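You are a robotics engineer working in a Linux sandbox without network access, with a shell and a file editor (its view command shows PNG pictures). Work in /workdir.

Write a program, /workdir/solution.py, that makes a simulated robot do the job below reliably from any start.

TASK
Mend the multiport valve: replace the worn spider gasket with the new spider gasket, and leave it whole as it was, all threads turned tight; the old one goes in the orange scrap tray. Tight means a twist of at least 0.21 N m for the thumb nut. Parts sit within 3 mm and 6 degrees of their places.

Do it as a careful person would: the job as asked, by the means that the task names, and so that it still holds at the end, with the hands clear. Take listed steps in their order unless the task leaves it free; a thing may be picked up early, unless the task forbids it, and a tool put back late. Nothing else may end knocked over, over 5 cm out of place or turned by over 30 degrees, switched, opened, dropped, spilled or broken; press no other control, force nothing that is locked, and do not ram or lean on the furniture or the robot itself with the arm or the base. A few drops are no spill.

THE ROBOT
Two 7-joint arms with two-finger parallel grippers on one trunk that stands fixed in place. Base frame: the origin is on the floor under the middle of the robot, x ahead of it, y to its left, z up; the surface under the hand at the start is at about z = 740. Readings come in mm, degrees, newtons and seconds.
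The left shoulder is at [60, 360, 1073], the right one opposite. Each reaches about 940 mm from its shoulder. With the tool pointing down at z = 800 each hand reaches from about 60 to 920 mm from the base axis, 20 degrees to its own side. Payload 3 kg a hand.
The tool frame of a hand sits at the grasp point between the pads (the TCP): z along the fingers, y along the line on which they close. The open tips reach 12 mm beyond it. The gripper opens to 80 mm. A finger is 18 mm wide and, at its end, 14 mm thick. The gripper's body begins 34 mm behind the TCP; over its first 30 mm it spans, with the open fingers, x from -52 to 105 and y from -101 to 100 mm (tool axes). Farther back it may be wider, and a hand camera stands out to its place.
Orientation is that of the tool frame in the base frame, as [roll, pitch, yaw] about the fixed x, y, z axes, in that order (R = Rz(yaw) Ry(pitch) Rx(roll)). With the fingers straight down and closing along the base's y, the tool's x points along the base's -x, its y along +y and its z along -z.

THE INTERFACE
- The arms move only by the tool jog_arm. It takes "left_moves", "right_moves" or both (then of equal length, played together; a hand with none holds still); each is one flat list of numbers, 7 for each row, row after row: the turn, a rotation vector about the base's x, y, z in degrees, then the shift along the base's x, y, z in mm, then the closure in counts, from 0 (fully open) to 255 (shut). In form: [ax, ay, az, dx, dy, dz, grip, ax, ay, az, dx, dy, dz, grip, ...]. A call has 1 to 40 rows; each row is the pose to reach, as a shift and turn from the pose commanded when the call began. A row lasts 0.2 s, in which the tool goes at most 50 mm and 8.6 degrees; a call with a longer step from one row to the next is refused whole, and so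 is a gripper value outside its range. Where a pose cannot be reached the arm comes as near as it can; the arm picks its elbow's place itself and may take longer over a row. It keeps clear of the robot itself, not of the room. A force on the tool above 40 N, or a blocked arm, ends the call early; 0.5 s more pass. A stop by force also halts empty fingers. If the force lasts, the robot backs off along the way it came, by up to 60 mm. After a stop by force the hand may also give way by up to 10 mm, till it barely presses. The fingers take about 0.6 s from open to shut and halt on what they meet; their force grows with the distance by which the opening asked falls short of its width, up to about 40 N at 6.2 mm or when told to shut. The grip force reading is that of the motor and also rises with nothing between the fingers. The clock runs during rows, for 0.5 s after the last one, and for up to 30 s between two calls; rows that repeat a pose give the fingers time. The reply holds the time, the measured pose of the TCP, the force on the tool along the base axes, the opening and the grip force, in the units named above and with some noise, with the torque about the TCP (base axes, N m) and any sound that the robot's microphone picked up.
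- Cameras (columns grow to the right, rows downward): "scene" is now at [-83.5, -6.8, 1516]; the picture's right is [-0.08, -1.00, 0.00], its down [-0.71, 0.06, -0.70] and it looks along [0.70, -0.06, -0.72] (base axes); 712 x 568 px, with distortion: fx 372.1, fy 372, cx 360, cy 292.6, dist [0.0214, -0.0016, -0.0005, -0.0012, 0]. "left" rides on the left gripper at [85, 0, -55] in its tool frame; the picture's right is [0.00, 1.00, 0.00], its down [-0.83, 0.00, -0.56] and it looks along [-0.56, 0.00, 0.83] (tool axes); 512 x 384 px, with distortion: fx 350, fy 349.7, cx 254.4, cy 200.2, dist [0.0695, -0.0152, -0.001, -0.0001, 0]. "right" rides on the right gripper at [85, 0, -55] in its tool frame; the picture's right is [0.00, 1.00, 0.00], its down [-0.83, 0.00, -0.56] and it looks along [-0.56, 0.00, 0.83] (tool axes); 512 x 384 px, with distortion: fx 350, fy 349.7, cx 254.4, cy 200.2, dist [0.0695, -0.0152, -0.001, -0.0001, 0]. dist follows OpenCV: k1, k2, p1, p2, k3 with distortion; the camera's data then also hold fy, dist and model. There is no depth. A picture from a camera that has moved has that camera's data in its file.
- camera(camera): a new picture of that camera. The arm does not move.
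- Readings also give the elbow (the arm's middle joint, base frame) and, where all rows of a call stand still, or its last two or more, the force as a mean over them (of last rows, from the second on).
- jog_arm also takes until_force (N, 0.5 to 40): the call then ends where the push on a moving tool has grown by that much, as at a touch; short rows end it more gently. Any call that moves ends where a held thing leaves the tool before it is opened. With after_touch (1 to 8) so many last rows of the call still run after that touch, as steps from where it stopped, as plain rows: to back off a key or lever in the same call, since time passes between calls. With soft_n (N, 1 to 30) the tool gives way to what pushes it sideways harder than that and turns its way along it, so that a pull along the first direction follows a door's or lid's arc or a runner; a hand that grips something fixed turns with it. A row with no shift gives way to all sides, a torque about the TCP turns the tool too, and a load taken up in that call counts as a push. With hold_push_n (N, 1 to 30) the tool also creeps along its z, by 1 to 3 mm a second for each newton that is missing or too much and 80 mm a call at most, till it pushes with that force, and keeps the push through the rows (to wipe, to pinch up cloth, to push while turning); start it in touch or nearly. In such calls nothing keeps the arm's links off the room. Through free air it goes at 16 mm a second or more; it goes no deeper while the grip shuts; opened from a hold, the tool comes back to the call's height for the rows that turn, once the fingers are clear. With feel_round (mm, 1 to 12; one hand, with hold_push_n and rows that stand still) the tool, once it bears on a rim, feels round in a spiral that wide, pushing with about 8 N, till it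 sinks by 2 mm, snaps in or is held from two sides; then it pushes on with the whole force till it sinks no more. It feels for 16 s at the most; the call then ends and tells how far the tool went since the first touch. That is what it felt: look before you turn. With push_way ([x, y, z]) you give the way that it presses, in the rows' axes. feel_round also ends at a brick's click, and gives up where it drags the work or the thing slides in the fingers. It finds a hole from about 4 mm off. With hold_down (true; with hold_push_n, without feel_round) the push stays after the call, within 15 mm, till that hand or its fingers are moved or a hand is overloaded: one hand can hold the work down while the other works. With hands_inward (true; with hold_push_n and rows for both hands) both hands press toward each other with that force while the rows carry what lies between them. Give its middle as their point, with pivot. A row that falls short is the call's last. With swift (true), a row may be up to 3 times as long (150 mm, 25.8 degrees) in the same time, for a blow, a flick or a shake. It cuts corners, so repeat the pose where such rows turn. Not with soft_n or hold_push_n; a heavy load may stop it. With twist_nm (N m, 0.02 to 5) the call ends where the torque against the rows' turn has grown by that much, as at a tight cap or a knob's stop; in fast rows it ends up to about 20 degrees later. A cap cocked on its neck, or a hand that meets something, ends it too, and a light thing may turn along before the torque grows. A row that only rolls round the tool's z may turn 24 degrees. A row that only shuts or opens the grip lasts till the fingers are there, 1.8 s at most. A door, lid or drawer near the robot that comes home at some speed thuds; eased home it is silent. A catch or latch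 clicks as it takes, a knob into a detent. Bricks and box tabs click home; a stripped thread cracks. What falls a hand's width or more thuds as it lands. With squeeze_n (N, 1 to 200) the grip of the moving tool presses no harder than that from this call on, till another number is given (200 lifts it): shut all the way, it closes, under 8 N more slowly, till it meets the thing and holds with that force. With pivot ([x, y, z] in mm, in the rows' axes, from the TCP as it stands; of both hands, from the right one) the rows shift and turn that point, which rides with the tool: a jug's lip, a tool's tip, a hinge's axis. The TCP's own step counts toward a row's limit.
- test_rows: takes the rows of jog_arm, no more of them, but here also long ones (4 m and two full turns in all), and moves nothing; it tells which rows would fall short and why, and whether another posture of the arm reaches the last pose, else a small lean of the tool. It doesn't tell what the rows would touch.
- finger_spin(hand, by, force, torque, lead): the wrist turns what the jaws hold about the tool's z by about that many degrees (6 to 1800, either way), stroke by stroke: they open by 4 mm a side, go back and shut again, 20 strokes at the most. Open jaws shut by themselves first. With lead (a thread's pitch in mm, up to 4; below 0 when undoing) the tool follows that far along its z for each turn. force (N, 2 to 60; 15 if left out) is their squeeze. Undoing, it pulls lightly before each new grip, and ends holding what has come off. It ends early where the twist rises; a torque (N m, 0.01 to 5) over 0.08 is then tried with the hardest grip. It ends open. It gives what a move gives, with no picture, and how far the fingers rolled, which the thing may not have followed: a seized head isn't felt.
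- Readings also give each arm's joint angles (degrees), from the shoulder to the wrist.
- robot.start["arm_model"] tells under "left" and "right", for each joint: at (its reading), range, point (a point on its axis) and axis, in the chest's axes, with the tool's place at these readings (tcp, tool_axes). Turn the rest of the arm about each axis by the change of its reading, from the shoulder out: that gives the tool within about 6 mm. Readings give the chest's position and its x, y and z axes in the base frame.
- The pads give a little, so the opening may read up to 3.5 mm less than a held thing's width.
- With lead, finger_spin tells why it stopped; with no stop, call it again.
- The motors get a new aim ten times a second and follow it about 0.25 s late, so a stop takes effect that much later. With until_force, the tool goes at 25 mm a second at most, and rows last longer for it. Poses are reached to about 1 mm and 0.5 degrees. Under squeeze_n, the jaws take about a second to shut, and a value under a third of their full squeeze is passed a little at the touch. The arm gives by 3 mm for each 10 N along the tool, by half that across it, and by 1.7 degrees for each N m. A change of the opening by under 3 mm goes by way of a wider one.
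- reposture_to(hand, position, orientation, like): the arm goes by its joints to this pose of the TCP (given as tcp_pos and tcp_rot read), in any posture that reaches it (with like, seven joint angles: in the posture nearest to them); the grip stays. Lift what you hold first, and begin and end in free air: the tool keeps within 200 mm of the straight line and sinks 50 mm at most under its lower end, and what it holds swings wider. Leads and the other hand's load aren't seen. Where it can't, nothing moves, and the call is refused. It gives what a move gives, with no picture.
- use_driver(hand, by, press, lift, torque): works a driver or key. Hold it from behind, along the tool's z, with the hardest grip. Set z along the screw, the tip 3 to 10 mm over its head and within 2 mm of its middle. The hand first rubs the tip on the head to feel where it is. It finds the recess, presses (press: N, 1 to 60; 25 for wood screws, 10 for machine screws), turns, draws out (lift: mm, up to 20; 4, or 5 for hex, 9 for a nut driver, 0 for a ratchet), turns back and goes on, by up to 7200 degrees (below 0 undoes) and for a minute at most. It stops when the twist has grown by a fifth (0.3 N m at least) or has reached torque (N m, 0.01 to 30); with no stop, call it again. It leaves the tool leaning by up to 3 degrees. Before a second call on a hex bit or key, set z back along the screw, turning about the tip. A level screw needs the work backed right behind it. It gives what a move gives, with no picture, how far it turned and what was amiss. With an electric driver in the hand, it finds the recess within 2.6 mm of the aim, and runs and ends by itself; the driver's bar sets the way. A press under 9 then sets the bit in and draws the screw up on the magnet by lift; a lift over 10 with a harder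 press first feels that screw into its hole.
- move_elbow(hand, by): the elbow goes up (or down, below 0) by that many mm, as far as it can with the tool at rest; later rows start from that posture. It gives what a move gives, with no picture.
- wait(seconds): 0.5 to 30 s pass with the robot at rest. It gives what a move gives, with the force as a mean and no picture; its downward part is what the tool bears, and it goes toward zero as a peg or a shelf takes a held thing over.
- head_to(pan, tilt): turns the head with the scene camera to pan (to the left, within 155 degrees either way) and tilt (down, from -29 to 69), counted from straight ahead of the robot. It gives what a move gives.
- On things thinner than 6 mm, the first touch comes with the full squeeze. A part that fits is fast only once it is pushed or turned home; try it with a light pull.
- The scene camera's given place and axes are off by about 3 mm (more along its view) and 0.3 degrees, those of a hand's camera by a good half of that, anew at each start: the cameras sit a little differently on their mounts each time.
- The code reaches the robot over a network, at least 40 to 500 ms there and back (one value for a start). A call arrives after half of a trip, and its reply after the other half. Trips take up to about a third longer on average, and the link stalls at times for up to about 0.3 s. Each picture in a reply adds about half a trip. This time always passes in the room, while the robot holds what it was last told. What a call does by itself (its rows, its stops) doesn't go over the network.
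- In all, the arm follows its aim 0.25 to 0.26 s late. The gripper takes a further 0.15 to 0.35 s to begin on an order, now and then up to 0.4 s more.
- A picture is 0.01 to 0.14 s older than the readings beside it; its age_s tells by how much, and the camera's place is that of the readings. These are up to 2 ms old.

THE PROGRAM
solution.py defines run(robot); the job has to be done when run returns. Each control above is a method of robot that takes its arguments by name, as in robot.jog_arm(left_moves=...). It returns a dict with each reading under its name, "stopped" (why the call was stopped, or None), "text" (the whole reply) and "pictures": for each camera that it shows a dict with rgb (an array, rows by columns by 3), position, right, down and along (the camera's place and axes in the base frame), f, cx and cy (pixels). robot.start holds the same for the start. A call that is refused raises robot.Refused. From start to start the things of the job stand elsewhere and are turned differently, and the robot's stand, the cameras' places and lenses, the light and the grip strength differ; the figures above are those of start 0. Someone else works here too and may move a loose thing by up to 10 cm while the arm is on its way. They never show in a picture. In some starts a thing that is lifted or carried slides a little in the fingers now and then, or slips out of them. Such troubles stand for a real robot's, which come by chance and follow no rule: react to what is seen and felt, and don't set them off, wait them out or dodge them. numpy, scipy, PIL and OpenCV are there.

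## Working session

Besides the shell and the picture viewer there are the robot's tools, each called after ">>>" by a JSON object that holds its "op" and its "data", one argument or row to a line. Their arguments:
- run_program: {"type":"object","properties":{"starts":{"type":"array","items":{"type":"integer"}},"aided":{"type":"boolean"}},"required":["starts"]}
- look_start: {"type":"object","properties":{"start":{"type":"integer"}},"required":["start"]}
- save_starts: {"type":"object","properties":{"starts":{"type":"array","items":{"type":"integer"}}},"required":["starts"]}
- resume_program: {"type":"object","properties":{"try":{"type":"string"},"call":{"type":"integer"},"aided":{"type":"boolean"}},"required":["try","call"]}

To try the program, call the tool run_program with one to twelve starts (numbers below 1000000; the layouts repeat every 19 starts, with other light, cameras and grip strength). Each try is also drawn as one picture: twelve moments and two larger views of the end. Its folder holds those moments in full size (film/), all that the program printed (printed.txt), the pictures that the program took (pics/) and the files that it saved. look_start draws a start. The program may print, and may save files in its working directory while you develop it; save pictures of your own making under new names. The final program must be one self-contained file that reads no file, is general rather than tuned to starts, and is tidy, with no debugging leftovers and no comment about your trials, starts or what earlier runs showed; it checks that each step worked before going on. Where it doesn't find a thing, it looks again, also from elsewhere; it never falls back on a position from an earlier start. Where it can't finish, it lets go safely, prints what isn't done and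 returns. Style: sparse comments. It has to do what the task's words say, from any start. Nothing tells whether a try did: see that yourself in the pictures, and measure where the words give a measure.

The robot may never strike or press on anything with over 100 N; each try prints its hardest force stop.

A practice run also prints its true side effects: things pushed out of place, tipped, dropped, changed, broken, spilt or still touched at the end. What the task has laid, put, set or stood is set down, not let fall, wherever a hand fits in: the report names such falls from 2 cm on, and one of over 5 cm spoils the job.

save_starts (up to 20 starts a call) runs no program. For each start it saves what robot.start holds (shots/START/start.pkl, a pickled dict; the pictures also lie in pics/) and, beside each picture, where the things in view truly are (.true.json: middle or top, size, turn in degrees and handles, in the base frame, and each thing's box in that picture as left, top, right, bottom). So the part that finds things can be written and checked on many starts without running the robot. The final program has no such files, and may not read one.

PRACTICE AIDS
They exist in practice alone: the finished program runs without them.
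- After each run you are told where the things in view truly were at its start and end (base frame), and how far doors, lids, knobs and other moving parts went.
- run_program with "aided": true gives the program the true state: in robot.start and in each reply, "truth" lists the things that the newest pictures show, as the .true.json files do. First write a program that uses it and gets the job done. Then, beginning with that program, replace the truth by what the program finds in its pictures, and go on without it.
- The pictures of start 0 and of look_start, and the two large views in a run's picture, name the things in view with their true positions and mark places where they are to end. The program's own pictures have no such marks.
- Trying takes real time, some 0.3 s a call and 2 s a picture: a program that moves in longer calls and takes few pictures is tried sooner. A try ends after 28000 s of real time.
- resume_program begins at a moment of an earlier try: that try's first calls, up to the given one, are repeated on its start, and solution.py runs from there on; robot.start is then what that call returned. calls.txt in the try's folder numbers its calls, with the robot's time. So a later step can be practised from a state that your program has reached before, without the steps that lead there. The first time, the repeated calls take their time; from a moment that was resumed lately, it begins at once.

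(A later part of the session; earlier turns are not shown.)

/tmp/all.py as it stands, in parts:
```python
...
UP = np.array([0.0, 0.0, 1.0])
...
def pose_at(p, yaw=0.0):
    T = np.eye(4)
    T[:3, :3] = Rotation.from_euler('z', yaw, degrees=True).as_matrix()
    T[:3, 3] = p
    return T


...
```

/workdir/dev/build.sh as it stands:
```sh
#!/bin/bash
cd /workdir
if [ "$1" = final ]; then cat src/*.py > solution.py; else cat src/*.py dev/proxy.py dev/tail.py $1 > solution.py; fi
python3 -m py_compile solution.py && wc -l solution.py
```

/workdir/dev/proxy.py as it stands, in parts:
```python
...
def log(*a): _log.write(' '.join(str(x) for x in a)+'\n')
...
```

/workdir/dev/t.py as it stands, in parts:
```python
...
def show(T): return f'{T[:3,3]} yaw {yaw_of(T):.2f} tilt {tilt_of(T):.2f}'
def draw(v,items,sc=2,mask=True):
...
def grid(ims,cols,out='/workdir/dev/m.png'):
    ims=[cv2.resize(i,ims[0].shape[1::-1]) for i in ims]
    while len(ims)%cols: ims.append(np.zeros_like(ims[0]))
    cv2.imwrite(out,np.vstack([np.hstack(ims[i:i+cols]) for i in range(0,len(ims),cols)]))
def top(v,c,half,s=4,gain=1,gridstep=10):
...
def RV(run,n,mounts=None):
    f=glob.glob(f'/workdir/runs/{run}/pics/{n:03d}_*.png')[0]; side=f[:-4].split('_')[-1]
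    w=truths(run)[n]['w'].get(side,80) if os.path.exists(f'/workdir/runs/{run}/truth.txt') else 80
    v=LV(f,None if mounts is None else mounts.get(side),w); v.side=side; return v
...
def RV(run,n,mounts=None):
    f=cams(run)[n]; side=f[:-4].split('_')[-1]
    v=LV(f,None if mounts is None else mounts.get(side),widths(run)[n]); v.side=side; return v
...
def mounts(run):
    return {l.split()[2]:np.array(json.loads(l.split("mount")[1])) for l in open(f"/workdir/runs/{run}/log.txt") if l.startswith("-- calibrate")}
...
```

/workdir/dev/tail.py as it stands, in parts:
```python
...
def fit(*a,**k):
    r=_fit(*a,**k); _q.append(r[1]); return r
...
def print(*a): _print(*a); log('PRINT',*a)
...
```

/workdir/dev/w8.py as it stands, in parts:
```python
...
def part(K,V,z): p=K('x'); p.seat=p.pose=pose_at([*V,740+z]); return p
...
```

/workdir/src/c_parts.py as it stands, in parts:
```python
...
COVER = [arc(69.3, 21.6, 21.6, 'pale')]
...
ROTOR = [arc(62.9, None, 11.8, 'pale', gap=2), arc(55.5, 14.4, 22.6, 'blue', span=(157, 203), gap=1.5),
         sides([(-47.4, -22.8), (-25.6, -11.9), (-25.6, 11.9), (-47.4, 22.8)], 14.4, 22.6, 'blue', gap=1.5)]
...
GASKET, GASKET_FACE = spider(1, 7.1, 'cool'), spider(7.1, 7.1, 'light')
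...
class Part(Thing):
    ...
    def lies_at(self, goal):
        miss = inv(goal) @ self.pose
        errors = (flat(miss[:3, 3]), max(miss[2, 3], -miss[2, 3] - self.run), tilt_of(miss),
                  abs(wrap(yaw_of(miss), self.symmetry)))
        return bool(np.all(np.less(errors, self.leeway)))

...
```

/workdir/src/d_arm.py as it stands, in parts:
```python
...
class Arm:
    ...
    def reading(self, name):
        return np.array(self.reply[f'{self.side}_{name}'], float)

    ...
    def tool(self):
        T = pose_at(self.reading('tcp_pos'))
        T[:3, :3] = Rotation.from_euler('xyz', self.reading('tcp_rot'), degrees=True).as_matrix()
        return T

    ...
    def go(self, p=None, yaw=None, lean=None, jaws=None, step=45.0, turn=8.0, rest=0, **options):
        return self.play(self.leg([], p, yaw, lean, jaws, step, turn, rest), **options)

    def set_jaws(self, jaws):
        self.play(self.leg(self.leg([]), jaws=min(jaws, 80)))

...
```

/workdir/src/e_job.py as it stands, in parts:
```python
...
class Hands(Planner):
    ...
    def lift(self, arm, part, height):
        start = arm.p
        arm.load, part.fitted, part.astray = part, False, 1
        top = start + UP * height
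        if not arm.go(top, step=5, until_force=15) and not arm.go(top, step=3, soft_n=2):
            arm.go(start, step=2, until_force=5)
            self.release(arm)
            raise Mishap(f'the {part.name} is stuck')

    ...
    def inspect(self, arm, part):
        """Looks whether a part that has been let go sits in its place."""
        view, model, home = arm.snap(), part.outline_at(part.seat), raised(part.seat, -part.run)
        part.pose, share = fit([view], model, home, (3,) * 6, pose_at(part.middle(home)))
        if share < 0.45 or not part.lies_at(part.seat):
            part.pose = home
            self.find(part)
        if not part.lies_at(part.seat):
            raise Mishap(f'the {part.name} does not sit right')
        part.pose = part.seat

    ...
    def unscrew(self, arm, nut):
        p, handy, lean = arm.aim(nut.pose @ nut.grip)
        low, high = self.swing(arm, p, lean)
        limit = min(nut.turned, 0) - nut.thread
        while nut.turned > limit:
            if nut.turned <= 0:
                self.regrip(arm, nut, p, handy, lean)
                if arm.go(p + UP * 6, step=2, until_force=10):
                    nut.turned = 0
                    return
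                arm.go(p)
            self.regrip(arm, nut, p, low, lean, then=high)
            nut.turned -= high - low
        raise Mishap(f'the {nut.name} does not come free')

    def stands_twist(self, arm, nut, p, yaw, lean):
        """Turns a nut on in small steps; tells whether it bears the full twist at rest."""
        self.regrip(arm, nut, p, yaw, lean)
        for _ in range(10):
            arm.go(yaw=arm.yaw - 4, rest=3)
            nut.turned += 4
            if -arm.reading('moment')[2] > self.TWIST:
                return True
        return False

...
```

```bash
cd /workdir && n=$(grep -n 'has met something on its way' runs/021_start0/log.txt | head -1 | cut -d: -f1); sed -n "$((n-26)),$((n+30))p" runs/021_start0/log.txt | cut -c1-200; n=$(grep -n 'lies_at thumb nut 1' runs/021_start12/log.txt | head -1 | cut -d: -f1);  sed -n "$((n-42)),$((n))p" runs/021_start12/log.txt | cut -c1-200
```

```text
     >> stopped in row 3 (right hand): the force on the tool changed by as much as was asked; the commanded pose now lies on the row's line, as far along as the tool got
#613 1457.2 jog right_m=1 p[773.1 -110.1 868.3] r[179.7 0.0 179.8] F[3.1 3.4 0.3] Mz0.01 w28.4 g40.5 j7 24.6
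#614 1463.0 jog right_m=20 p[771.5 -110.4 868.6] r[-179.8 -0.1 34.6] F[-2.8 0.5 1.0] Mz0.05 w28.8 g40.2 j7 -177.8
#615 1467.5 jog right_m=13 p[772.1 -110.1 868.1] r[-179.9 0.0 180.0] F[-0.4 1.8 0.9] Mz0.04 w28.3 g39.9 j7 24.5
#616 1469.0 jog right_m=3,until_f=10 p[772.1 -110.1 868.1] r[-179.8 0.0 180.0] F[0.2 0.5 0.9] Mz-0.04 w28.3 g40.0 j7 24.5
     >> stopped in row 3 (right hand): the force on the tool changed by as much as was asked; the commanded pose now lies on the row's line, as far along as the tool got
#617 1469.8 jog right_m=1 p[772.1 -110.1 868.1] r[-179.9 0.0 180.0] F[-0.3 2.5 2.7] Mz0.01 w28.3 g39.8 j7 24.5
#618 1475.2 jog right_m=20 p[770.8 -110.9 868.8] r[-179.9 0.2 34.6] F[-4.3 0.1 -0.2] Mz-0.01 w28.7 g40.0 j7 -177.7
#619 1479.6 jog right_m=13 p[771.5 -110.0 867.3] r[179.7 -0.1 -179.8] F[-0.1 2.1 -0.6] Mz-0.02 w28.8 g39.7 j7 24.1
#620 1481.1 jog right_m=3,until_f=10 p[771.5 -110.0 867.3] r[179.8 -0.2 -179.8] F[-0.7 0.0 0.1] Mz0.02 w28.8 g40.4 j7 24.2
     >> stopped in row 3 (right hand): the force on the tool changed by as much as was asked; the commanded pose now lies on the row's line, as far along as the tool got
#621 1482.0 jog right_m=1 p[771.5 -110.0 867.3] r[179.9 -0.2 -179.8] F[-2.7 1.7 -0.5] Mz-0.05 w28.8 g40.0 j7 24.2
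#622 1487.6 jog right_m=20 p[771.1 -110.8 867.4] r[-179.7 0.4 34.5] F[-10.7 -1.1 0.4] Mz0.01 w29.0 g40.3 j7 -177.8
#623 1492.2 jog right_m=13 p[773.4 -110.2 867.6] r[180.0 0.3 179.8] F[-0.4 2.9 0.4] Mz-0.03 w28.7 g40.1 j7 24.5
#624 1493.7 jog right_m=3,until_f=10 p[773.4 -110.2 867.6] r[180.0 0.2 179.8] F[1.2 2.5 0.3] Mz-0.02 w28.7 g40.0 j7 24.6
     >> stopped in row 3 (right hand): the force on the tool changed by as much as was asked; the commanded pose now lies on the row's line, as far along as the tool got
#625 1494.5 jog right_m=1 p[773.4 -110.2 867.6] r[179.9 0.3 179.8] F[7.1 5.5 0.3] Mz-0.01 w28.7 g39.9 j7 24.6
#626 1500.6 jog right_m=20 p[771.0 -110.6 868.0] r[-179.7 0.0 34.6] F[-4.8 1.3 1.0] Mz-0.03 w29.3 g39.9 j7 -177.9
#627 1504.8 jog right_m=13 p[772.2 -110.0 866.9] r[-179.7 0.0 -179.9] F[1.7 3.9 -0.7] Mz0.0 w28.5 g39.7 j7 24.4
#628 1506.0 jog right_m=3,until_f=10 p[772.2 -110.0 866.9] r[-179.7 -0.1 -179.9] F[5.6 5.2 -9.2] Mz0.02 w28.5 g40.1 j7 24.4
#629 1507.3 jog right_m=3,until_f=15 p[772.2 -110.0 866.9] r[-179.7 -0.2 180.0] F[2.4 3.1 0.1] Mz0.0 w28.5 g40.2 j7 24.4
     >> stopped in row 3 (right hand): the force on the tool changed by as much as was asked; the commanded pose now lies on the row's line, as far along as the tool got
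#630 1509.3 jog right_m=7,soft_n=2 p[772.0 -110.0 867.2] r[-178.4 -2.8 179.7] F[-2.0 -1.2 -36.1] Mz-0.03 w28.5 g40.1 j7 24.4
== seat thumb nut 1
#631 1510.2 jog right_m=3 p[772.1 -110.2 867.3] r[-178.3 -2.8 179.7] F[-0.7 -2.0 -8.5] Mz-0.02 w28.5 g40.1 j7 24.4
     >> stopped in row 2 (right hand): the force on the tool passed its limit at 47 N (the readings are from after the stop); the commanded pose is now the measured one
!! MISHAP in seat the right hand has met something on its way
PRINT Trouble: the right hand has met something on its way.
== free_hand
== lay
#632 test_rows every row is in reach
-- option right (16, (array([ 570.34, -310.25,  764.19]), np.float64(29.999999999999993), np.float64(7.016709298534876e-15)), False)
#633 1512.3 jog right_m=21 p[770.5 -109.8 875.4] r[-179.9 -3.1 179.7] F[-8.1 -1.0 -1.5] Mz-0.01 w28.3 g40.1 j7 23.6
     >> stopped in row 3 (right hand): the force on the tool passed its limit at 46 N (the readings are from after the stop); the commanded pose is now the measured one
!! MISHAP in lay the right hand has met something on its way
PRINT Trouble: the right hand has met something on its way.
== free_hand
== lay
#634 test_rows every row is in reach
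-- option right (18, (array([ 590.34, -320.25,  764.19]), np.float64(-30.00000000000002), np.float64(7.016709298534876e-15)), False)
#635 1514.5 jog right_m=19 p[766.5 -110.1 884.3] r[179.6 -3.1 178.8] F[-5.9 -1.5 -5.2] Mz0.0 w27.4 g40.1 j7 24.2
     >> stopped in row 4 (right hand): the force on the tool passed its limit at 42 N (the readings are from after the stop); the commanded pose is now the measured one
!! MISHAP in lay the right hand has met something on its way
PRINT Trouble: the right hand has met something on its way.
== free_hand
== lay
#636 test_rows every row is in reach
-- option right (17, (array([ 570.34, -310.25,  764.19]), np.float64(29.999999999999993), np.float64(7.016709298534876e-15)), False)
#637 1516.2 jog right_m=20 p[765.8 -109.4 893.0] r[179.5 -3.4 178.9] F[0.4 -0.3 0.7] Mz-0.01 w0.2 g23.1 j7 24.0
     >> stopped in row 3 (right hand): the force on the tool passed its limit at 40 N (the readings are from after the stop); the commanded pose is now the measured one
!! MISHAP in lay the thumb nut 1 has slipped out
PRINT Trouble: the thumb nut 1 has slipped out.
== free_hand
#638 1517.4 jog right_m=2 p[765.6 -110.4 890.0] r[-179.8 -3.6 178.8] F[0.4 -2.0 2.3] Mz-0.03 w13.9 g0.0 j7 24.3
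#639 1518.6 jog right_m=3 p[764.4 -109.7 919.0] r[-179.9 -3.7 178.8] F[0.7 -0.4 0.7] Mz0.02 w13.8 g0.0 j7 24.2
== rescue thumb nut 1
== find thumb nut 1
#286 806.7 jog right_m=10,twist_n=0.36 p[872.1 -60.1 867.2] r[-179.8 -30.2 -24.8] F[-1.8 0.8 -0.1] Mz-0.02 w28.3 g45.0 j7 -113.6
#287 809.8 jog right_m=8,swift=True p[871.5 -60.7 866.9] r[-179.7 -30.4 53.0] F[0.0 0.7 0.2] Mz0.03 w28.8 g44.8 j7 -208.2
#288 812.6 jog right_m=10,twist_n=0.36 p[871.4 -59.8 866.8] r[-179.7 -29.8 -25.1] F[-7.5 -3.4 0.9] Mz-0.04 w28.8 g45.6 j7 -113.5
#289 816.4 jog right_m=8,swift=True p[871.9 -60.2 867.3] r[-180.0 -30.2 53.2] F[-6.0 -3.5 -0.3] Mz-0.02 w28.4 g45.2 j7 -208.1
#290 819.3 jog right_m=10,twist_n=0.36 p[871.8 -59.8 867.1] r[-180.0 -29.8 -24.6] F[-9.6 -6.6 1.1] Mz-0.04 w28.3 g45.0 j7 -114.0
#291 822.1 jog right_m=8,swift=True p[872.3 -59.6 867.1] r[-179.6 -30.3 53.2] F[-3.5 0.7 1.5] Mz0.05 w28.4 g45.1 j7 -209.3
#292 824.8 jog right_m=10,twist_n=0.36 p[872.6 -60.4 866.9] r[-179.6 -30.0 -25.2] F[-2.8 -3.5 0.2] Mz0.0 w28.4 g45.1 j7 -113.4
#293 827.7 jog right_m=8,swift=True p[872.2 -59.9 868.6] r[180.0 -30.0 53.1] F[-3.3 -1.9 1.6] Mz0.0 w28.7 g45.3 j7 -208.6
#294 830.5 jog right_m=10,twist_n=0.36 p[872.3 -60.2 868.4] r[180.0 -30.0 -24.5] F[-1.6 -2.7 2.0] Mz-0.03 w28.7 g44.8 j7 -114.4
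#295 833.4 jog right_m=8,swift=True p[872.4 -59.7 867.5] r[-179.9 -30.3 53.4] F[5.1 0.8 -0.8] Mz0.02 w27.8 g44.6 j7 -209.0
#296 836.3 jog right_m=10,twist_n=0.36 p[872.3 -60.4 867.4] r[-179.9 -30.2 -24.7] F[0.2 -2.3 -0.3] Mz-0.05 w27.8 g45.1 j7 -113.9
#297 839.5 jog right_m=8,swift=True p[872.3 -59.7 867.8] r[-179.7 -30.3 53.1] F[-1.7 -3.7 0.3] Mz0.05 w28.7 g45.4 j7 -209.3
#298 842.2 jog right_m=10,twist_n=0.36 p[872.5 -60.2 867.4] r[-179.7 -30.0 -25.0] F[-5.9 -5.8 1.5] Mz0.03 w28.7 g45.1 j7 -113.8
#299 845.1 jog right_m=8,swift=True p[872.0 -60.0 867.6] r[-179.7 -30.3 53.1] F[-1.1 -3.0 -0.2] Mz0.0 w28.6 g45.0 j7 -209.1
#300 847.7 jog right_m=10,twist_n=0.36 p[872.1 -60.0 867.4] r[-179.8 -29.9 -24.7] F[-10.3 -6.5 1.4] Mz-0.05 w28.6 g44.8 j7 -114.5
#301 850.8 jog right_m=8,swift=True p[872.1 -59.8 867.1] r[-179.6 -30.0 53.1] F[1.5 -1.3 -0.2] Mz0.04 w28.4 g44.5 j7 -209.1
#302 853.6 jog right_m=10,twist_n=0.36 p[872.3 -60.3 866.9] r[-179.5 -30.0 -25.0] F[3.2 -2.6 0.0] Mz-0.01 w28.4 g45.1 j7 -113.8
#303 856.6 jog right_m=8,swift=True p[872.0 -59.7 867.8] r[-179.4 -30.1 53.1] F[0.6 -1.4 -1.3] Mz0.01 w29.2 g44.9 j7 -209.8
#304 859.2 jog right_m=10,twist_n=0.36 p[872.9 -60.1 867.7] r[-179.7 -30.0 -13.0] F[5.6 2.5 0.0] Mz0.16 w29.2 g45.2 j7 -122.8
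     >> stopped in row 10 (right hand): the torque grew by the amount asked; the commanded pose is now the measured one
#305 861.9 jog right_m=6,swift=True p[872.6 -59.4 868.1] r[-179.5 -30.2 34.9] F[3.1 2.4 0.9] Mz-0.13 w28.0 g45.0 j7 -183.3
#306 863.4 jog right_m=4 p[872.5 -59.5 868.1] r[-179.7 -30.3 31.5] F[1.5 1.5 1.9] Mz0.35 w28.0 g45.0 j7 -178.1
#307 864.8 jog right_m=4 p[872.4 -59.7 868.1] r[-179.7 -30.1 27.8] F[4.0 -0.4 1.3] Mz0.7 w28.0 g45.2 j7 -172.7
#308 866.3 jog right_m=4 p[872.4 -59.7 868.1] r[-179.7 -30.3 23.8] F[3.1 1.0 2.3] Mz0.43 w28.1 g44.5 j7 -166.8
#309 867.7 jog right_m=4 p[872.6 -59.7 868.0] r[-179.8 -30.3 20.1] F[3.5 0.4 2.0] Mz0.57 w28.4 g45.1 j7 -161.7
#310 869.2 jog right_m=4 p[872.0 -60.0 868.1] r[-179.8 -30.4 15.7] F[3.6 -2.5 2.4] Mz0.57 w28.5 g45.1 j7 -155.3
#311 870.7 jog right_m=4 p[871.2 -60.1 868.0] r[-179.8 -30.2 11.9] F[0.6 -2.1 2.5] Mz0.22 w28.7 g44.8 j7 -150.3
#312 872.1 jog right_m=4 p[871.7 -60.0 868.0] r[-179.8 -30.2 7.7] F[1.2 -1.3 3.1] Mz0.48 w28.5 g45.4 j7 -145.1
#313 873.6 jog right_m=4 p[871.1 -60.0 868.1] r[-179.8 -29.8 3.7] F[-4.2 -2.7 2.9] Mz0.47 w28.8 g45.2 j7 -140.5
#314 875.0 jog right_m=4 p[870.1 -59.9 868.2] r[-180.0 -30.4 -0.5] F[-4.2 -1.6 2.8] Mz0.02 w28.4 g45.1 j7 -134.8
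#315 876.5 jog right_m=4 p[870.1 -59.7 868.2] r[180.0 -30.0 -4.8] F[-4.5 -2.4 3.4] Mz0.32 w28.2 g45.3 j7 -130.4
-- twist False 2212.1600364357264
#316 879.2 jog right_m=7,swift=True p[871.7 -60.2 867.3] r[-179.9 -30.0 54.3] F[0.9 0.2 -0.1] Mz0.17 w28.2 g44.8 j7 -209.3
#317 880.1 jog right_m=10,twist_n=0.36 p[872.1 -59.7 867.2] r[-179.9 -30.2 52.8] F[2.4 -0.1 -0.4] Mz-0.13 w28.2 g44.7 j7 -207.3
     >> stopped in row 2 (right hand): the torque grew by the amount asked; the commanded pose is now the measured one
#318 882.2 jog right_m=5,swift=True p[870.8 -60.8 867.6] r[-179.9 -29.9 34.9] F[-0.8 -1.2 -0.3] Mz0.34 w28.6 g45.1 j7 -181.1
#319 883.6 jog right_m=4 p[870.7 -60.7 867.6] r[180.0 -29.7 30.9] F[-8.1 -4.7 1.0] Mz0.38 w28.3 g45.2 j7 -175.2
#320 885.1 jog right_m=4 p[871.8 -60.3 867.8] r[180.0 -29.7 26.8] F[-0.6 -0.4 0.1] Mz-0.66 w28.0 g44.8 j7 -169.4
-- twist True 2220.619771866728
#321 887.3 jog right_m=2 p[872.0 -60.5 867.7] r[179.9 -30.1 26.7] F[0.1 0.4 -0.3] Mz-0.02 w41.1 g0.0 j7 -169.1
#322 888.8 jog right_m=4 p[871.2 -60.4 898.1] r[180.0 -30.0 26.7] F[0.2 -1.5 0.7] Mz0.03 w41.1 g0.1 j7 -169.2
#323 888.8 cam camera=right
-- lies_at thumb nut 1 True [-0.19  0.53 -5.65] yaw 0.0 tilt 1.6 q 0.73  | est-true [0.42 1.15 1.64] dyaw -8.2 true [872.0, -60.0, 853.0] yaw 68.0 tilt 0
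```

```bash
cd /workdir && python3 - <<'E'
import re
p='src/d_arm.py'; s=open(p).read()
s=s.replace('''    def set_jaws(self, jaws):''','''    def rises(self, top, **options):
        """Goes up to a point; tells whether the hand has really got there."""
        return self.go(top, **options) and self.tool[2, 3] > top[2] - 3

    def set_jaws(self, jaws):''')
open(p,'w').write(s)
p='src/e_job.py'; s=open(p).read()
s=s.replace("if not arm.go(top, step=5, until_force=15) and not arm.go(top, step=3, soft_n=2):","if not arm.rises(top, step=5, until_force=15) and not arm.rises(top, step=3, soft_n=2):")
s=s.replace("if arm.go(p + UP * 6, step=2, until_force=10):","if arm.rises(p + UP * 7, step=2, until_force=10):")
s=s.replace('''        for _ in range(10):
            arm.go(yaw=arm.yaw - 4, rest=3)
            nut.turned += 4
            if -arm.reading('moment')[2] > self.TWIST:''','''        for _ in range(13):
            arm.go(yaw=arm.yaw - 3, rest=3)
            nut.turned += 3
            if arm.reading('moment')[2] > self.TWIST:''')
open(p,'w').write(s)
E
cat dev/t.py; grep -B4 -m1 'lies_at new gasket' runs/021_start17/log.txt | cut -c1-150; ls runs/021_start17/pics | wc -l; ls runs/021_start17/pics | sed -n 1,8p
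```

```text
import sys,json,glob,os
sys.path.insert(0,'/workdir/dev')
import numpy as np
np.set_printoptions(precision=2,suppress=True,linewidth=200)
for f in sorted(glob.glob('/workdir/src/[a-c]_*.py')): exec(open(f).read())
CAM=np.eye(4); CAM[:3,:3]=np.array([[0,1,0],[-0.8273,0,-0.5618],[-0.5618,0,0.8273]]).T; CAM[:3,3]=[85,0,-55]
def LV(f,mount=None,opening=80):
    c=json.load(open(f.replace('.png','.json'))); c['rgb']=cv2.imread(f)[:,:,::-1].copy()
    mount=np.zeros(6) if mount is None else mount
    v=View(c,mount)
    if 'scene' not in f: v=View(c,mount,v.given@inv(CAM),opening)
    v.raw=c['rgb']; v.name=f
    return v
def show(T): return f'{T[:3,3]} yaw {yaw_of(T):.2f} tilt {tilt_of(T):.2f}'
def draw(v,items,sc=2,mask=True):
    im=cv2.resize(v.raw[:,:,::-1],None,fx=sc,fy=sc,interpolation=cv2.INTER_CUBIC)
    if mask:
        cs,_=cv2.findContours(cv2.resize(v.clear,None,fx=sc,fy=sc,interpolation=0),cv2.RETR_LIST,cv2.CHAIN_APPROX_NONE); cv2.drawContours(im,cs,-1,(255,0,255),1)
    for model,T in items:
        for s in model:
            P=s.outline(apply(inv(T),v.camera[:3,3]))[:,:3]
            for u in v.project(apply(T,P)):
                cv2.circle(im,tuple(np.round(((u+.5)*sc-.5)*16).astype(int).tolist()),18,(0,255,0),-1,cv2.LINE_AA,4)
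    return im if 'scene' in v.name else im[::-1,::-1].copy()
def grid(ims,cols,out='/workdir/dev/m.png'):
    ims=[cv2.resize(i,ims[0].shape[1::-1]) for i in ims]
    while len(ims)%cols: ims.append(np.zeros_like(ims[0]))
    cv2.imwrite(out,np.vstack([np.hstack(ims[i:i+cols]) for i in range(0,len(ims),cols)]))
def top(v,c,half,s=4,gain=1,gridstep=10):
    g=(np.arange(int(2*half*s))+.5)/s-half
    Y,X=np.meshgrid(-g,-g)
    uv=v.project(np.c_[X.ravel()+c[0],Y.ravel()+c[1],np.full(X.size,c[2])]).reshape(X.shape+(2,)).astype(np.float32)
    im=cv2.remap(v.raw[:,:,::-1],uv[...,0],uv[...,1],cv2.INTER_CUBIC)
    im=(im.astype(np.float32)*gain).clip(0,255).astype(np.uint8)
    if gridstep:
        for a in range(-int(half//gridstep)*gridstep,int(half)+1,gridstep):
            for b in range(-int(half//gridstep)*gridstep,int(half)+1,gridstep):
                cv2.circle(im,(int((half-b)*s),int((half-a)*s)),2 if a==0 or b==0 else 1,(0,255,255),-1)
    return im
import re
def truths(run):
    return {j['n']:j for j in map(json.loads,open(f'/workdir/runs/{run}/truth.txt'))}
def RV(run,n,mounts=None):
    f=glob.glob(f'/workdir/runs/{run}/pics/{n:03d}_*.png')[0]; side=f[:-4].split('_')[-1]
    w=truths(run)[n]['w'].get(side,80) if os.path.exists(f'/workdir/runs/{run}/truth.txt') else 80
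    v=LV(f,None if mounts is None else mounts.get(side),w); v.side=side; return v
import functools
@functools.lru_cache(None)
def cams(run):
    ns=[int(l.split()[0]) for l in open(f'/workdir/runs/{run}/calls.txt') if l.split()[-1]=='camera']
    fs=sorted([f for f in glob.glob(f'/workdir/runs/{run}/pics/*.png') if not os.path.basename(f).startswith('000')],key=lambda f:int(os.path.basename(f).split('_')[0]))
    assert len(ns)==len(fs),(len(ns),len(fs))
    return dict(zip(ns,fs))
@functools.lru_cache(None)
def widths(run):
    w={'left':80,'right':80}; out={}
    for l in open(f'/workdir/runs/{run}/log.txt'):
        m=re.match(r'#(\d+) \S+ jog (left|right).* w([\d.-]+) g',l)
        if m: w[m[2]]=float(m[3])
        m=re.match(r'#(\d+) \S+ cam camera=(\w+)',l)
        if m: out[int(m[1])]=w.get(m[2],80)
    return out
def RV(run,n,mounts=None):
    f=cams(run)[n]; side=f[:-4].split('_')[-1]
    v=LV(f,None if mounts is None else mounts.get(side),widths(run)[n]); v.side=side; return v
VV={0:(680,-110),1:(680,-60),2:(730,-110),3:(680,-110),4:(780,-110),5:(780,40),6:(680,40),7:(730,40),8:(680,-10),9:(730,-110),10:(680,-110),11:(680,-60),12:(780,-60),13:(780,-110),14:(680,-160),15:(730,-110),16:(730,-110),17:(680,40),18:(680,-60)}
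def vmodel(rd=69.3,zd=109.6,rn=14.4,z0=116.5,z1=129.8,rc=92.1,an=125):
    return [arc(rd,zd,zd,'pale')]+[arc(rn,z0,z1,'blue',polar(rc,a),gap=2) for a in (0,an,-an)]
@functools.lru_cache(None)
def cal15(s):
    run=f'015_start{s}'; M={'left':np.zeros(6),'right':np.zeros(6)}; V=VV[s]
    vs=[RV(run,n,M) for n in cams(run) if 4<n<34]
    vs=[v for v in vs if np.linalg.norm(v.project(np.array([[*V,850]]))[0]-[256,192])<90]
    T,q=fit(vs,vmodel(),pose_at([*V,740]),[.3,.3,.3,.01,.01,.1],mounts=list(M.values()))
    return M,vs
@functools.lru_cache(None)
def cal0():
    m=np.zeros(6); vs=[LV(f'/workdir/runs/002_start0/pics/{n:03d}_right.png',m) for n in (14,16,19,21)]
    fit(vs,vmodel(),pose_at([680,-110,740]),[.2,.2,.2,.01,.01,.1],mounts=[m]); return m,vs
def resid(vs,model,T):
    e=np.concatenate([((v.project(apply(T,e[:,:3]))-e[:,5:7])*e[:,3:5]).sum(1) for v in vs for e in [edges(v,model,T,3)]])
    return np.mean(e**2/(e**2+.5))
def tune(model,base,data,slack,iters=3,d=.4,skip=()):
    data=[list(x) for x in data]
    def cost(k):
        out=[]
        for x in data:
            T,q=fit(x[0],model(**k),x[1],slack,reaches=(2.5,)); out.append(resid(x[0],model(**k),T))
        return np.mean(out)
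    for it in range(iters):
        for k in base:
            if k in skip: continue
            c=[cost({**base,k:base[k]+e}) for e in (-d,0,d)]
            base[k]=float(base[k]+np.clip(d/2*(c[0]-c[2])/max(c[0]-2*c[1]+c[2],1e-6),-2*d,2*d))
        print({k:round(v,2) for k,v in base.items()},round(cost(base),3))
    return base
def plane(v,T,half,s=4,gain=1,gridstep=10):
    g=(np.arange(int(2*half*s))+.5)/s-half
    Y,X=np.meshgrid(-g,-g)
    uv=v.project(apply(T,np.c_[X.ravel(),Y.ravel(),np.zeros(X.size)])).reshape(X.shape+(2,)).astype(np.float32)
    im=(cv2.remap(v.raw[:,:,::-1],uv[...,0],uv[...,1],cv2.INTER_CUBIC).astype(np.float32)*gain).clip(0,255).astype(np.uint8)
    for a in range(-int(half//gridstep)*gridstep,int(half)+1,gridstep):
        for b in range(-int(half//gridstep)*gridstep,int(half)+1,gridstep):
            cv2.circle(im,(int((half-b)*s),int((half-a)*s)),2 if a==0 or b==0 else 1,(0,255,255),-1)
    return im
def mounts(run):
    return {l.split()[2]:np.array(json.loads(l.split("mount")[1])) for l in open(f"/workdir/runs/{run}/log.txt") if l.startswith("-- calibrate")}
OFF={'handle':(-36,0,12),'cover':(16,0,23.5),'rotor':(0,0,42),'nut':(0,0,17),'worn':(0,0,3.5),'new':(0,0,3.5)}
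def tpose(run,n,key,near=None):
    c=[o for o in truths(run)[n]['truth'] if key in o['name'] and 'centre' in o]
    if near is not None: c.sort(key=lambda o:np.linalg.norm(np.array(o['centre'])-near))
    o=c[0]; return pose_at(o['centre'],o['yaw']+90)@pose_at(-np.array(OFF[key],float))
-- sink new gasket True off [ 0.87 -0.33  0.72]
#170 483.4 jog right_m=2 p[654.8 20.2 814.4] r[-179.7 -1.8 -143.7] F[0.6 0.0 -0.6] Mz-0.02 w17.5 g0.0 j7 5.4
#171 484.6 jog right_m=3 p[654.0 20.7 836.0] r[-179.7 -1.7 -143.8] F[0.4 0.0 0.3] Mz0.0 w17.5 g0.0 j7 5.2
#172 484.6 cam camera=right
-- lies_at new gasket True [0.52 0.78 0.87] yaw 0.9 tilt 0.2 q 0.49  | est-true [-0.28  1.71  0.67] dyaw 0.7 true [681.0, 39.0, 804.0] yaw 0.0 tilt 0
104
000_left.json
000_left.png
000_right.json
000_right.png
000_scene.json
000_scene.png
005_scene.json
005_scene.png
```

```bash
cd /workdir && cat > dev/w9.py <<'E'
exec(open('/workdir/dev/t.py').read())
ims=[]
for run,V in (('021_start17',(680.19,39.93,740.29)),('021_start2',(729.13,-110.19,740.09))):
    M=mounts(run)
    L=open(f'/workdir/runs/{run}/log.txt').read().split('\n')
    for key,model,z in (('new gasket',GASKET_FACE,60),('rotor',ROTOR,67),('cover',COVER,88)):
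        i=[k for k,l in enumerate(L) if l.startswith('-- sink '+key)][-1]
        n=[int(l.split()[0][1:]) for l in L[i:i+8] if ' cam ' in l][0]
        v=RV(run,n,M)
        T,q=fit([v],model,pose_at(np.add(V,(0,0,z))),(3,)*6)
        print(run,key,n,show(T),q)
        ims.append(draw(v,[(model,T)],sc=1))
grid(ims,3)
E
python3 dev/w9.py
```

```text
021_start17 new gasket 172 [680.72  40.78 801.21] yaw -0.36 tilt 0.12 0.47560975609756095
021_start17 rotor 190 [680.03  40.55 805.78] yaw -1.04 tilt 0.29 0.8596491228070176
021_start17 cover 206 [681.61  39.8  828.27] yaw 0.00 tilt 0.09 0.6135265700483091
021_start2 new gasket 170 [ 728.45 -110.27  800.68] yaw -0.19 tilt 0.18 0.47530864197530864
021_start2 rotor 197 [ 729.21 -109.39  806.4 ] yaw 1.07 tilt 0.49 0.8982300884955752
021_start2 cover 212 [ 728.98 -110.18  828.18] yaw 0.37 tilt 0.05 0.6086956521739131
```

View /workdir/dev/m.png

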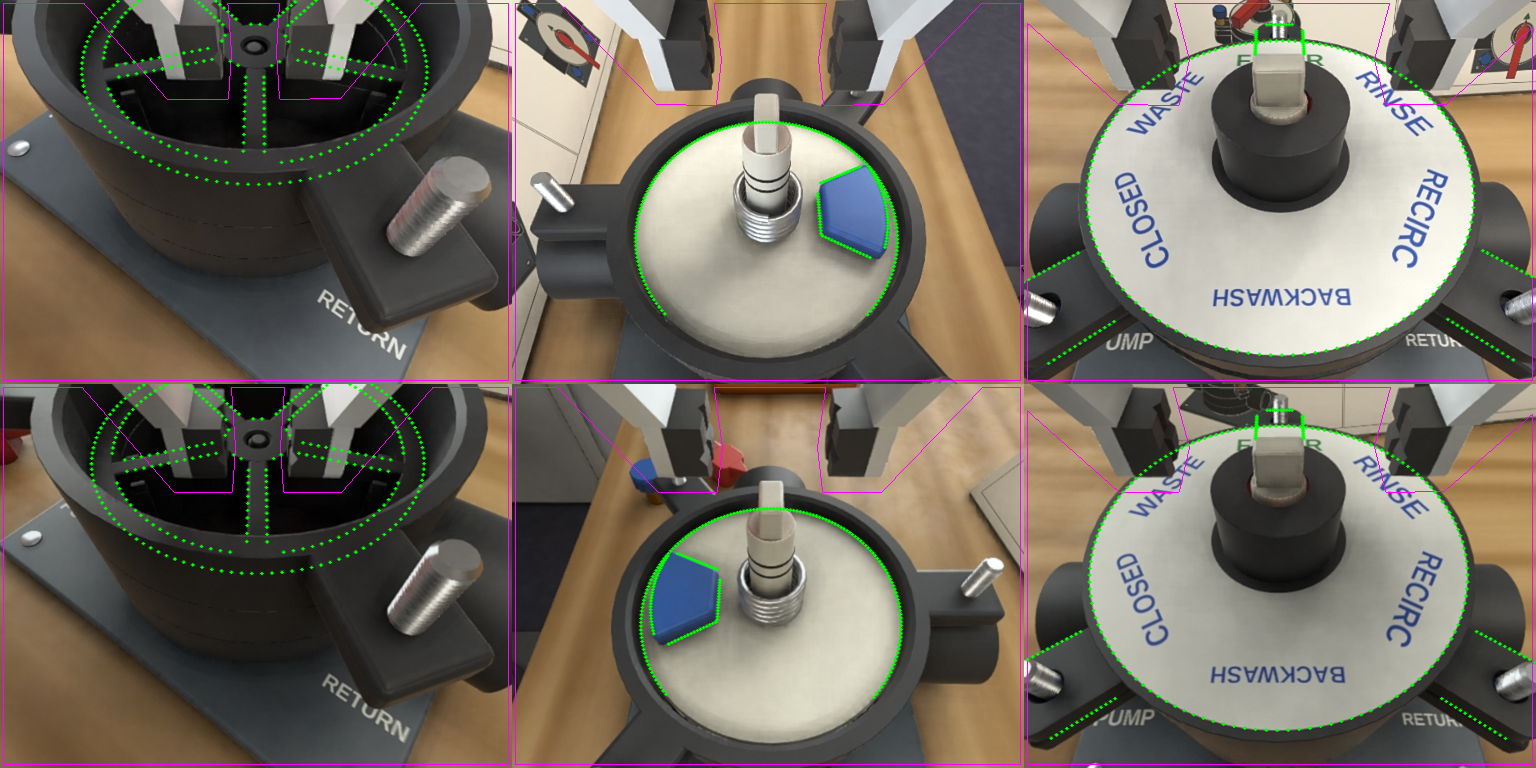

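```bash
cd /workdir && python3 - <<'E'
p='src/e_job.py'; s=open(p).read()
s=s.replace("if share < 0.45 or not part.lies_at(part.seat):","if share < part.plain or not part.lies_at(part.seat):")
open(p,'w').write(s)
E
dev/build.sh
```

```text
1525 solution.py
```

>>> {"op": "run_program", "data": {
  "starts": [0,5,7,13],
  "aided": true
}}

```text
start 0: the program ran to its end; ended at 956 s after 348 calls; force stops 0; side effects: none; picture: runs/022_start0/film.png
truly, at the start (base frame, mm): new spider gasket middle [660.0, -496.0, 763.0], turned -120.0 degrees; valve cover middle [696.0, -110.0, 851.0], turned -90.0 degrees; valve handle middle [644.0, -110.0, 887.0], turned -90.0 degrees; thumb nut middle [772.0, -110.0, 853.0], turned -90.0 degrees; thumb nut middle [627.0, -35.0, 853.0], turned -90.0 degrees; thumb nut middle [627.0, -185.0, 853.0], turned -90.0 degrees; scrap top [700.0, 290.0, 744.0], turned -90.0 degrees; orange scrap tray middle [700.0, 290.0, 752.0], turned -90.0 degrees; gasket board middle [660.0, -496.0, 750.0], turned -120.0 degrees
truly, at the end (base frame, mm): valve cover middle [696.0, -110.0, 851.0], turned -90.0 degrees; valve handle middle [643.0, -111.0, 888.0], turned -90.0 degrees; thumb nut middle [772.0, -110.0, 853.0], turned 100.0 degrees; thumb nut middle [627.0, -35.0, 853.0], turned 116.0 degrees; thumb nut middle [627.0, -185.0, 853.0], turned 102.0 degrees; worn spider gasket middle [700.0, 289.0, 747.0], turned -90.0 degrees; scrap top [701.0, 290.0, 744.0], turned -90.0 degrees; gasket board middle [660.0, -497.0, 750.0], turned -120.0 degrees

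start 5: the program ran to its end; ended at 1358 s after 481 calls; force stops 1, the hardest at 46 N; side effects: none; picture: runs/022_start5/film.png
truly, at the start (base frame, mm): new spider gasket middle [797.0, -276.0, 763.0], turned -82.0 degrees; valve cover middle [797.0, 40.0, 851.0], turned -90.0 degrees; valve handle middle [744.0, 40.0, 887.0], turned -90.0 degrees; thumb nut middle [872.0, 40.0, 853.0], turned -90.0 degrees; thumb nut middle [727.0, 115.0, 853.0], turned -90.0 degrees; thumb nut middle [727.0, -36.0, 853.0], turned -90.0 degrees; scrap top [800.0, 440.0, 744.0], turned -90.0 degrees; gasket board middle [796.0, -276.0, 750.0], turned -82.0 degrees
truly, at the end (base frame, mm): valve cover middle [795.0, 40.0, 851.0], turned -90.0 degrees; valve handle middle [743.0, 39.0, 888.0], turned -90.0 degrees; thumb nut middle [872.0, 40.0, 853.0], turned 174.0 degrees; thumb nut middle [727.0, 115.0, 853.0], turned 113.0 degrees; thumb nut middle [727.0, -36.0, 853.0], turned 99.0 degrees; worn spider gasket middle [801.0, 442.0, 747.0], turned -18.0 degrees; scrap top [800.0, 440.0, 744.0], turned -90.0 degrees
Trouble: the fingers have missed the thumb nut 1.
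Trouble: the hand has met something at the thumb nut 1.

start 7: the program ran to its end; ended at 1234 s after 405 calls; force stops 0; side effects: none; picture: runs/022_start7/film.png
truly, at the start (base frame, mm): new spider gasket middle [688.0, -323.0, 763.0], turned -115.0 degrees; valve cover middle [747.0, 40.0, 851.0], turned -90.0 degrees; valve handle middle [694.0, 40.0, 887.0], turned -90.0 degrees; thumb nut middle [822.0, 40.0, 853.0], turned -90.0 degrees; thumb nut middle [677.0, 115.0, 853.0], turned -90.0 degrees; thumb nut middle [677.0, -36.0, 853.0], turned -90.0 degrees; scrap top [750.0, 440.0, 744.0], turned -90.0 degrees; gasket board middle [688.0, -322.0, 750.0], turned -115.0 degrees
truly, at the end (base frame, mm): valve cover middle [747.0, 40.0, 851.0], turned -89.0 degrees; valve handle middle [695.0, 40.0, 888.0], turned -90.0 degrees; thumb nut middle [822.0, 40.0, 853.0], turned -14.0 degrees; thumb nut middle [677.0, 115.0, 853.0], turned 120.0 degrees; thumb nut middle [677.0, -36.0, 853.0], turned 96.0 degrees; worn spider gasket middle [748.0, 439.0, 747.0], turned -18.0 degrees; scrap top [750.0, 440.0, 744.0], turned -90.0 degrees

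start 13: the program ran to its end; ended at 1177 s after 408 calls; force stops 0; side effects: none; picture: runs/022_start13/film.png
truly, at the start (base frame, mm): new spider gasket middle [837.0, -473.0, 763.0], turned -122.0 degrees; valve cover middle [796.0, -110.0, 851.0], turned -90.0 degrees; valve handle middle [744.0, -110.0, 887.0], turned -90.0 degrees; thumb nut middle [872.0, -110.0, 853.0], turned -90.0 degrees; thumb nut middle [727.0, -35.0, 853.0], turned -90.0 degrees; thumb nut middle [727.0, -185.0, 853.0], turned -90.0 degrees; scrap top [800.0, 290.0, 744.0], turned -90.0 degrees; orange scrap tray middle [800.0, 290.0, 752.0], turned -90.0 degrees
truly, at the end (base frame, mm): valve cover middle [796.0, -109.0, 851.0], turned -90.0 degrees; valve handle middle [744.0, -111.0, 888.0], turned -90.0 degrees; thumb nut middle [872.0, -110.0, 853.0], turned 29.0 degrees; thumb nut middle [727.0, -35.0, 853.0], turned 121.0 degrees; thumb nut middle [727.0, -185.0, 853.0], turned 125.0 degrees; worn spider gasket middle [799.0, 289.0, 747.0], turned -90.0 degrees; scrap top [801.0, 290.0, 744.0], turned -90.0 degrees
```

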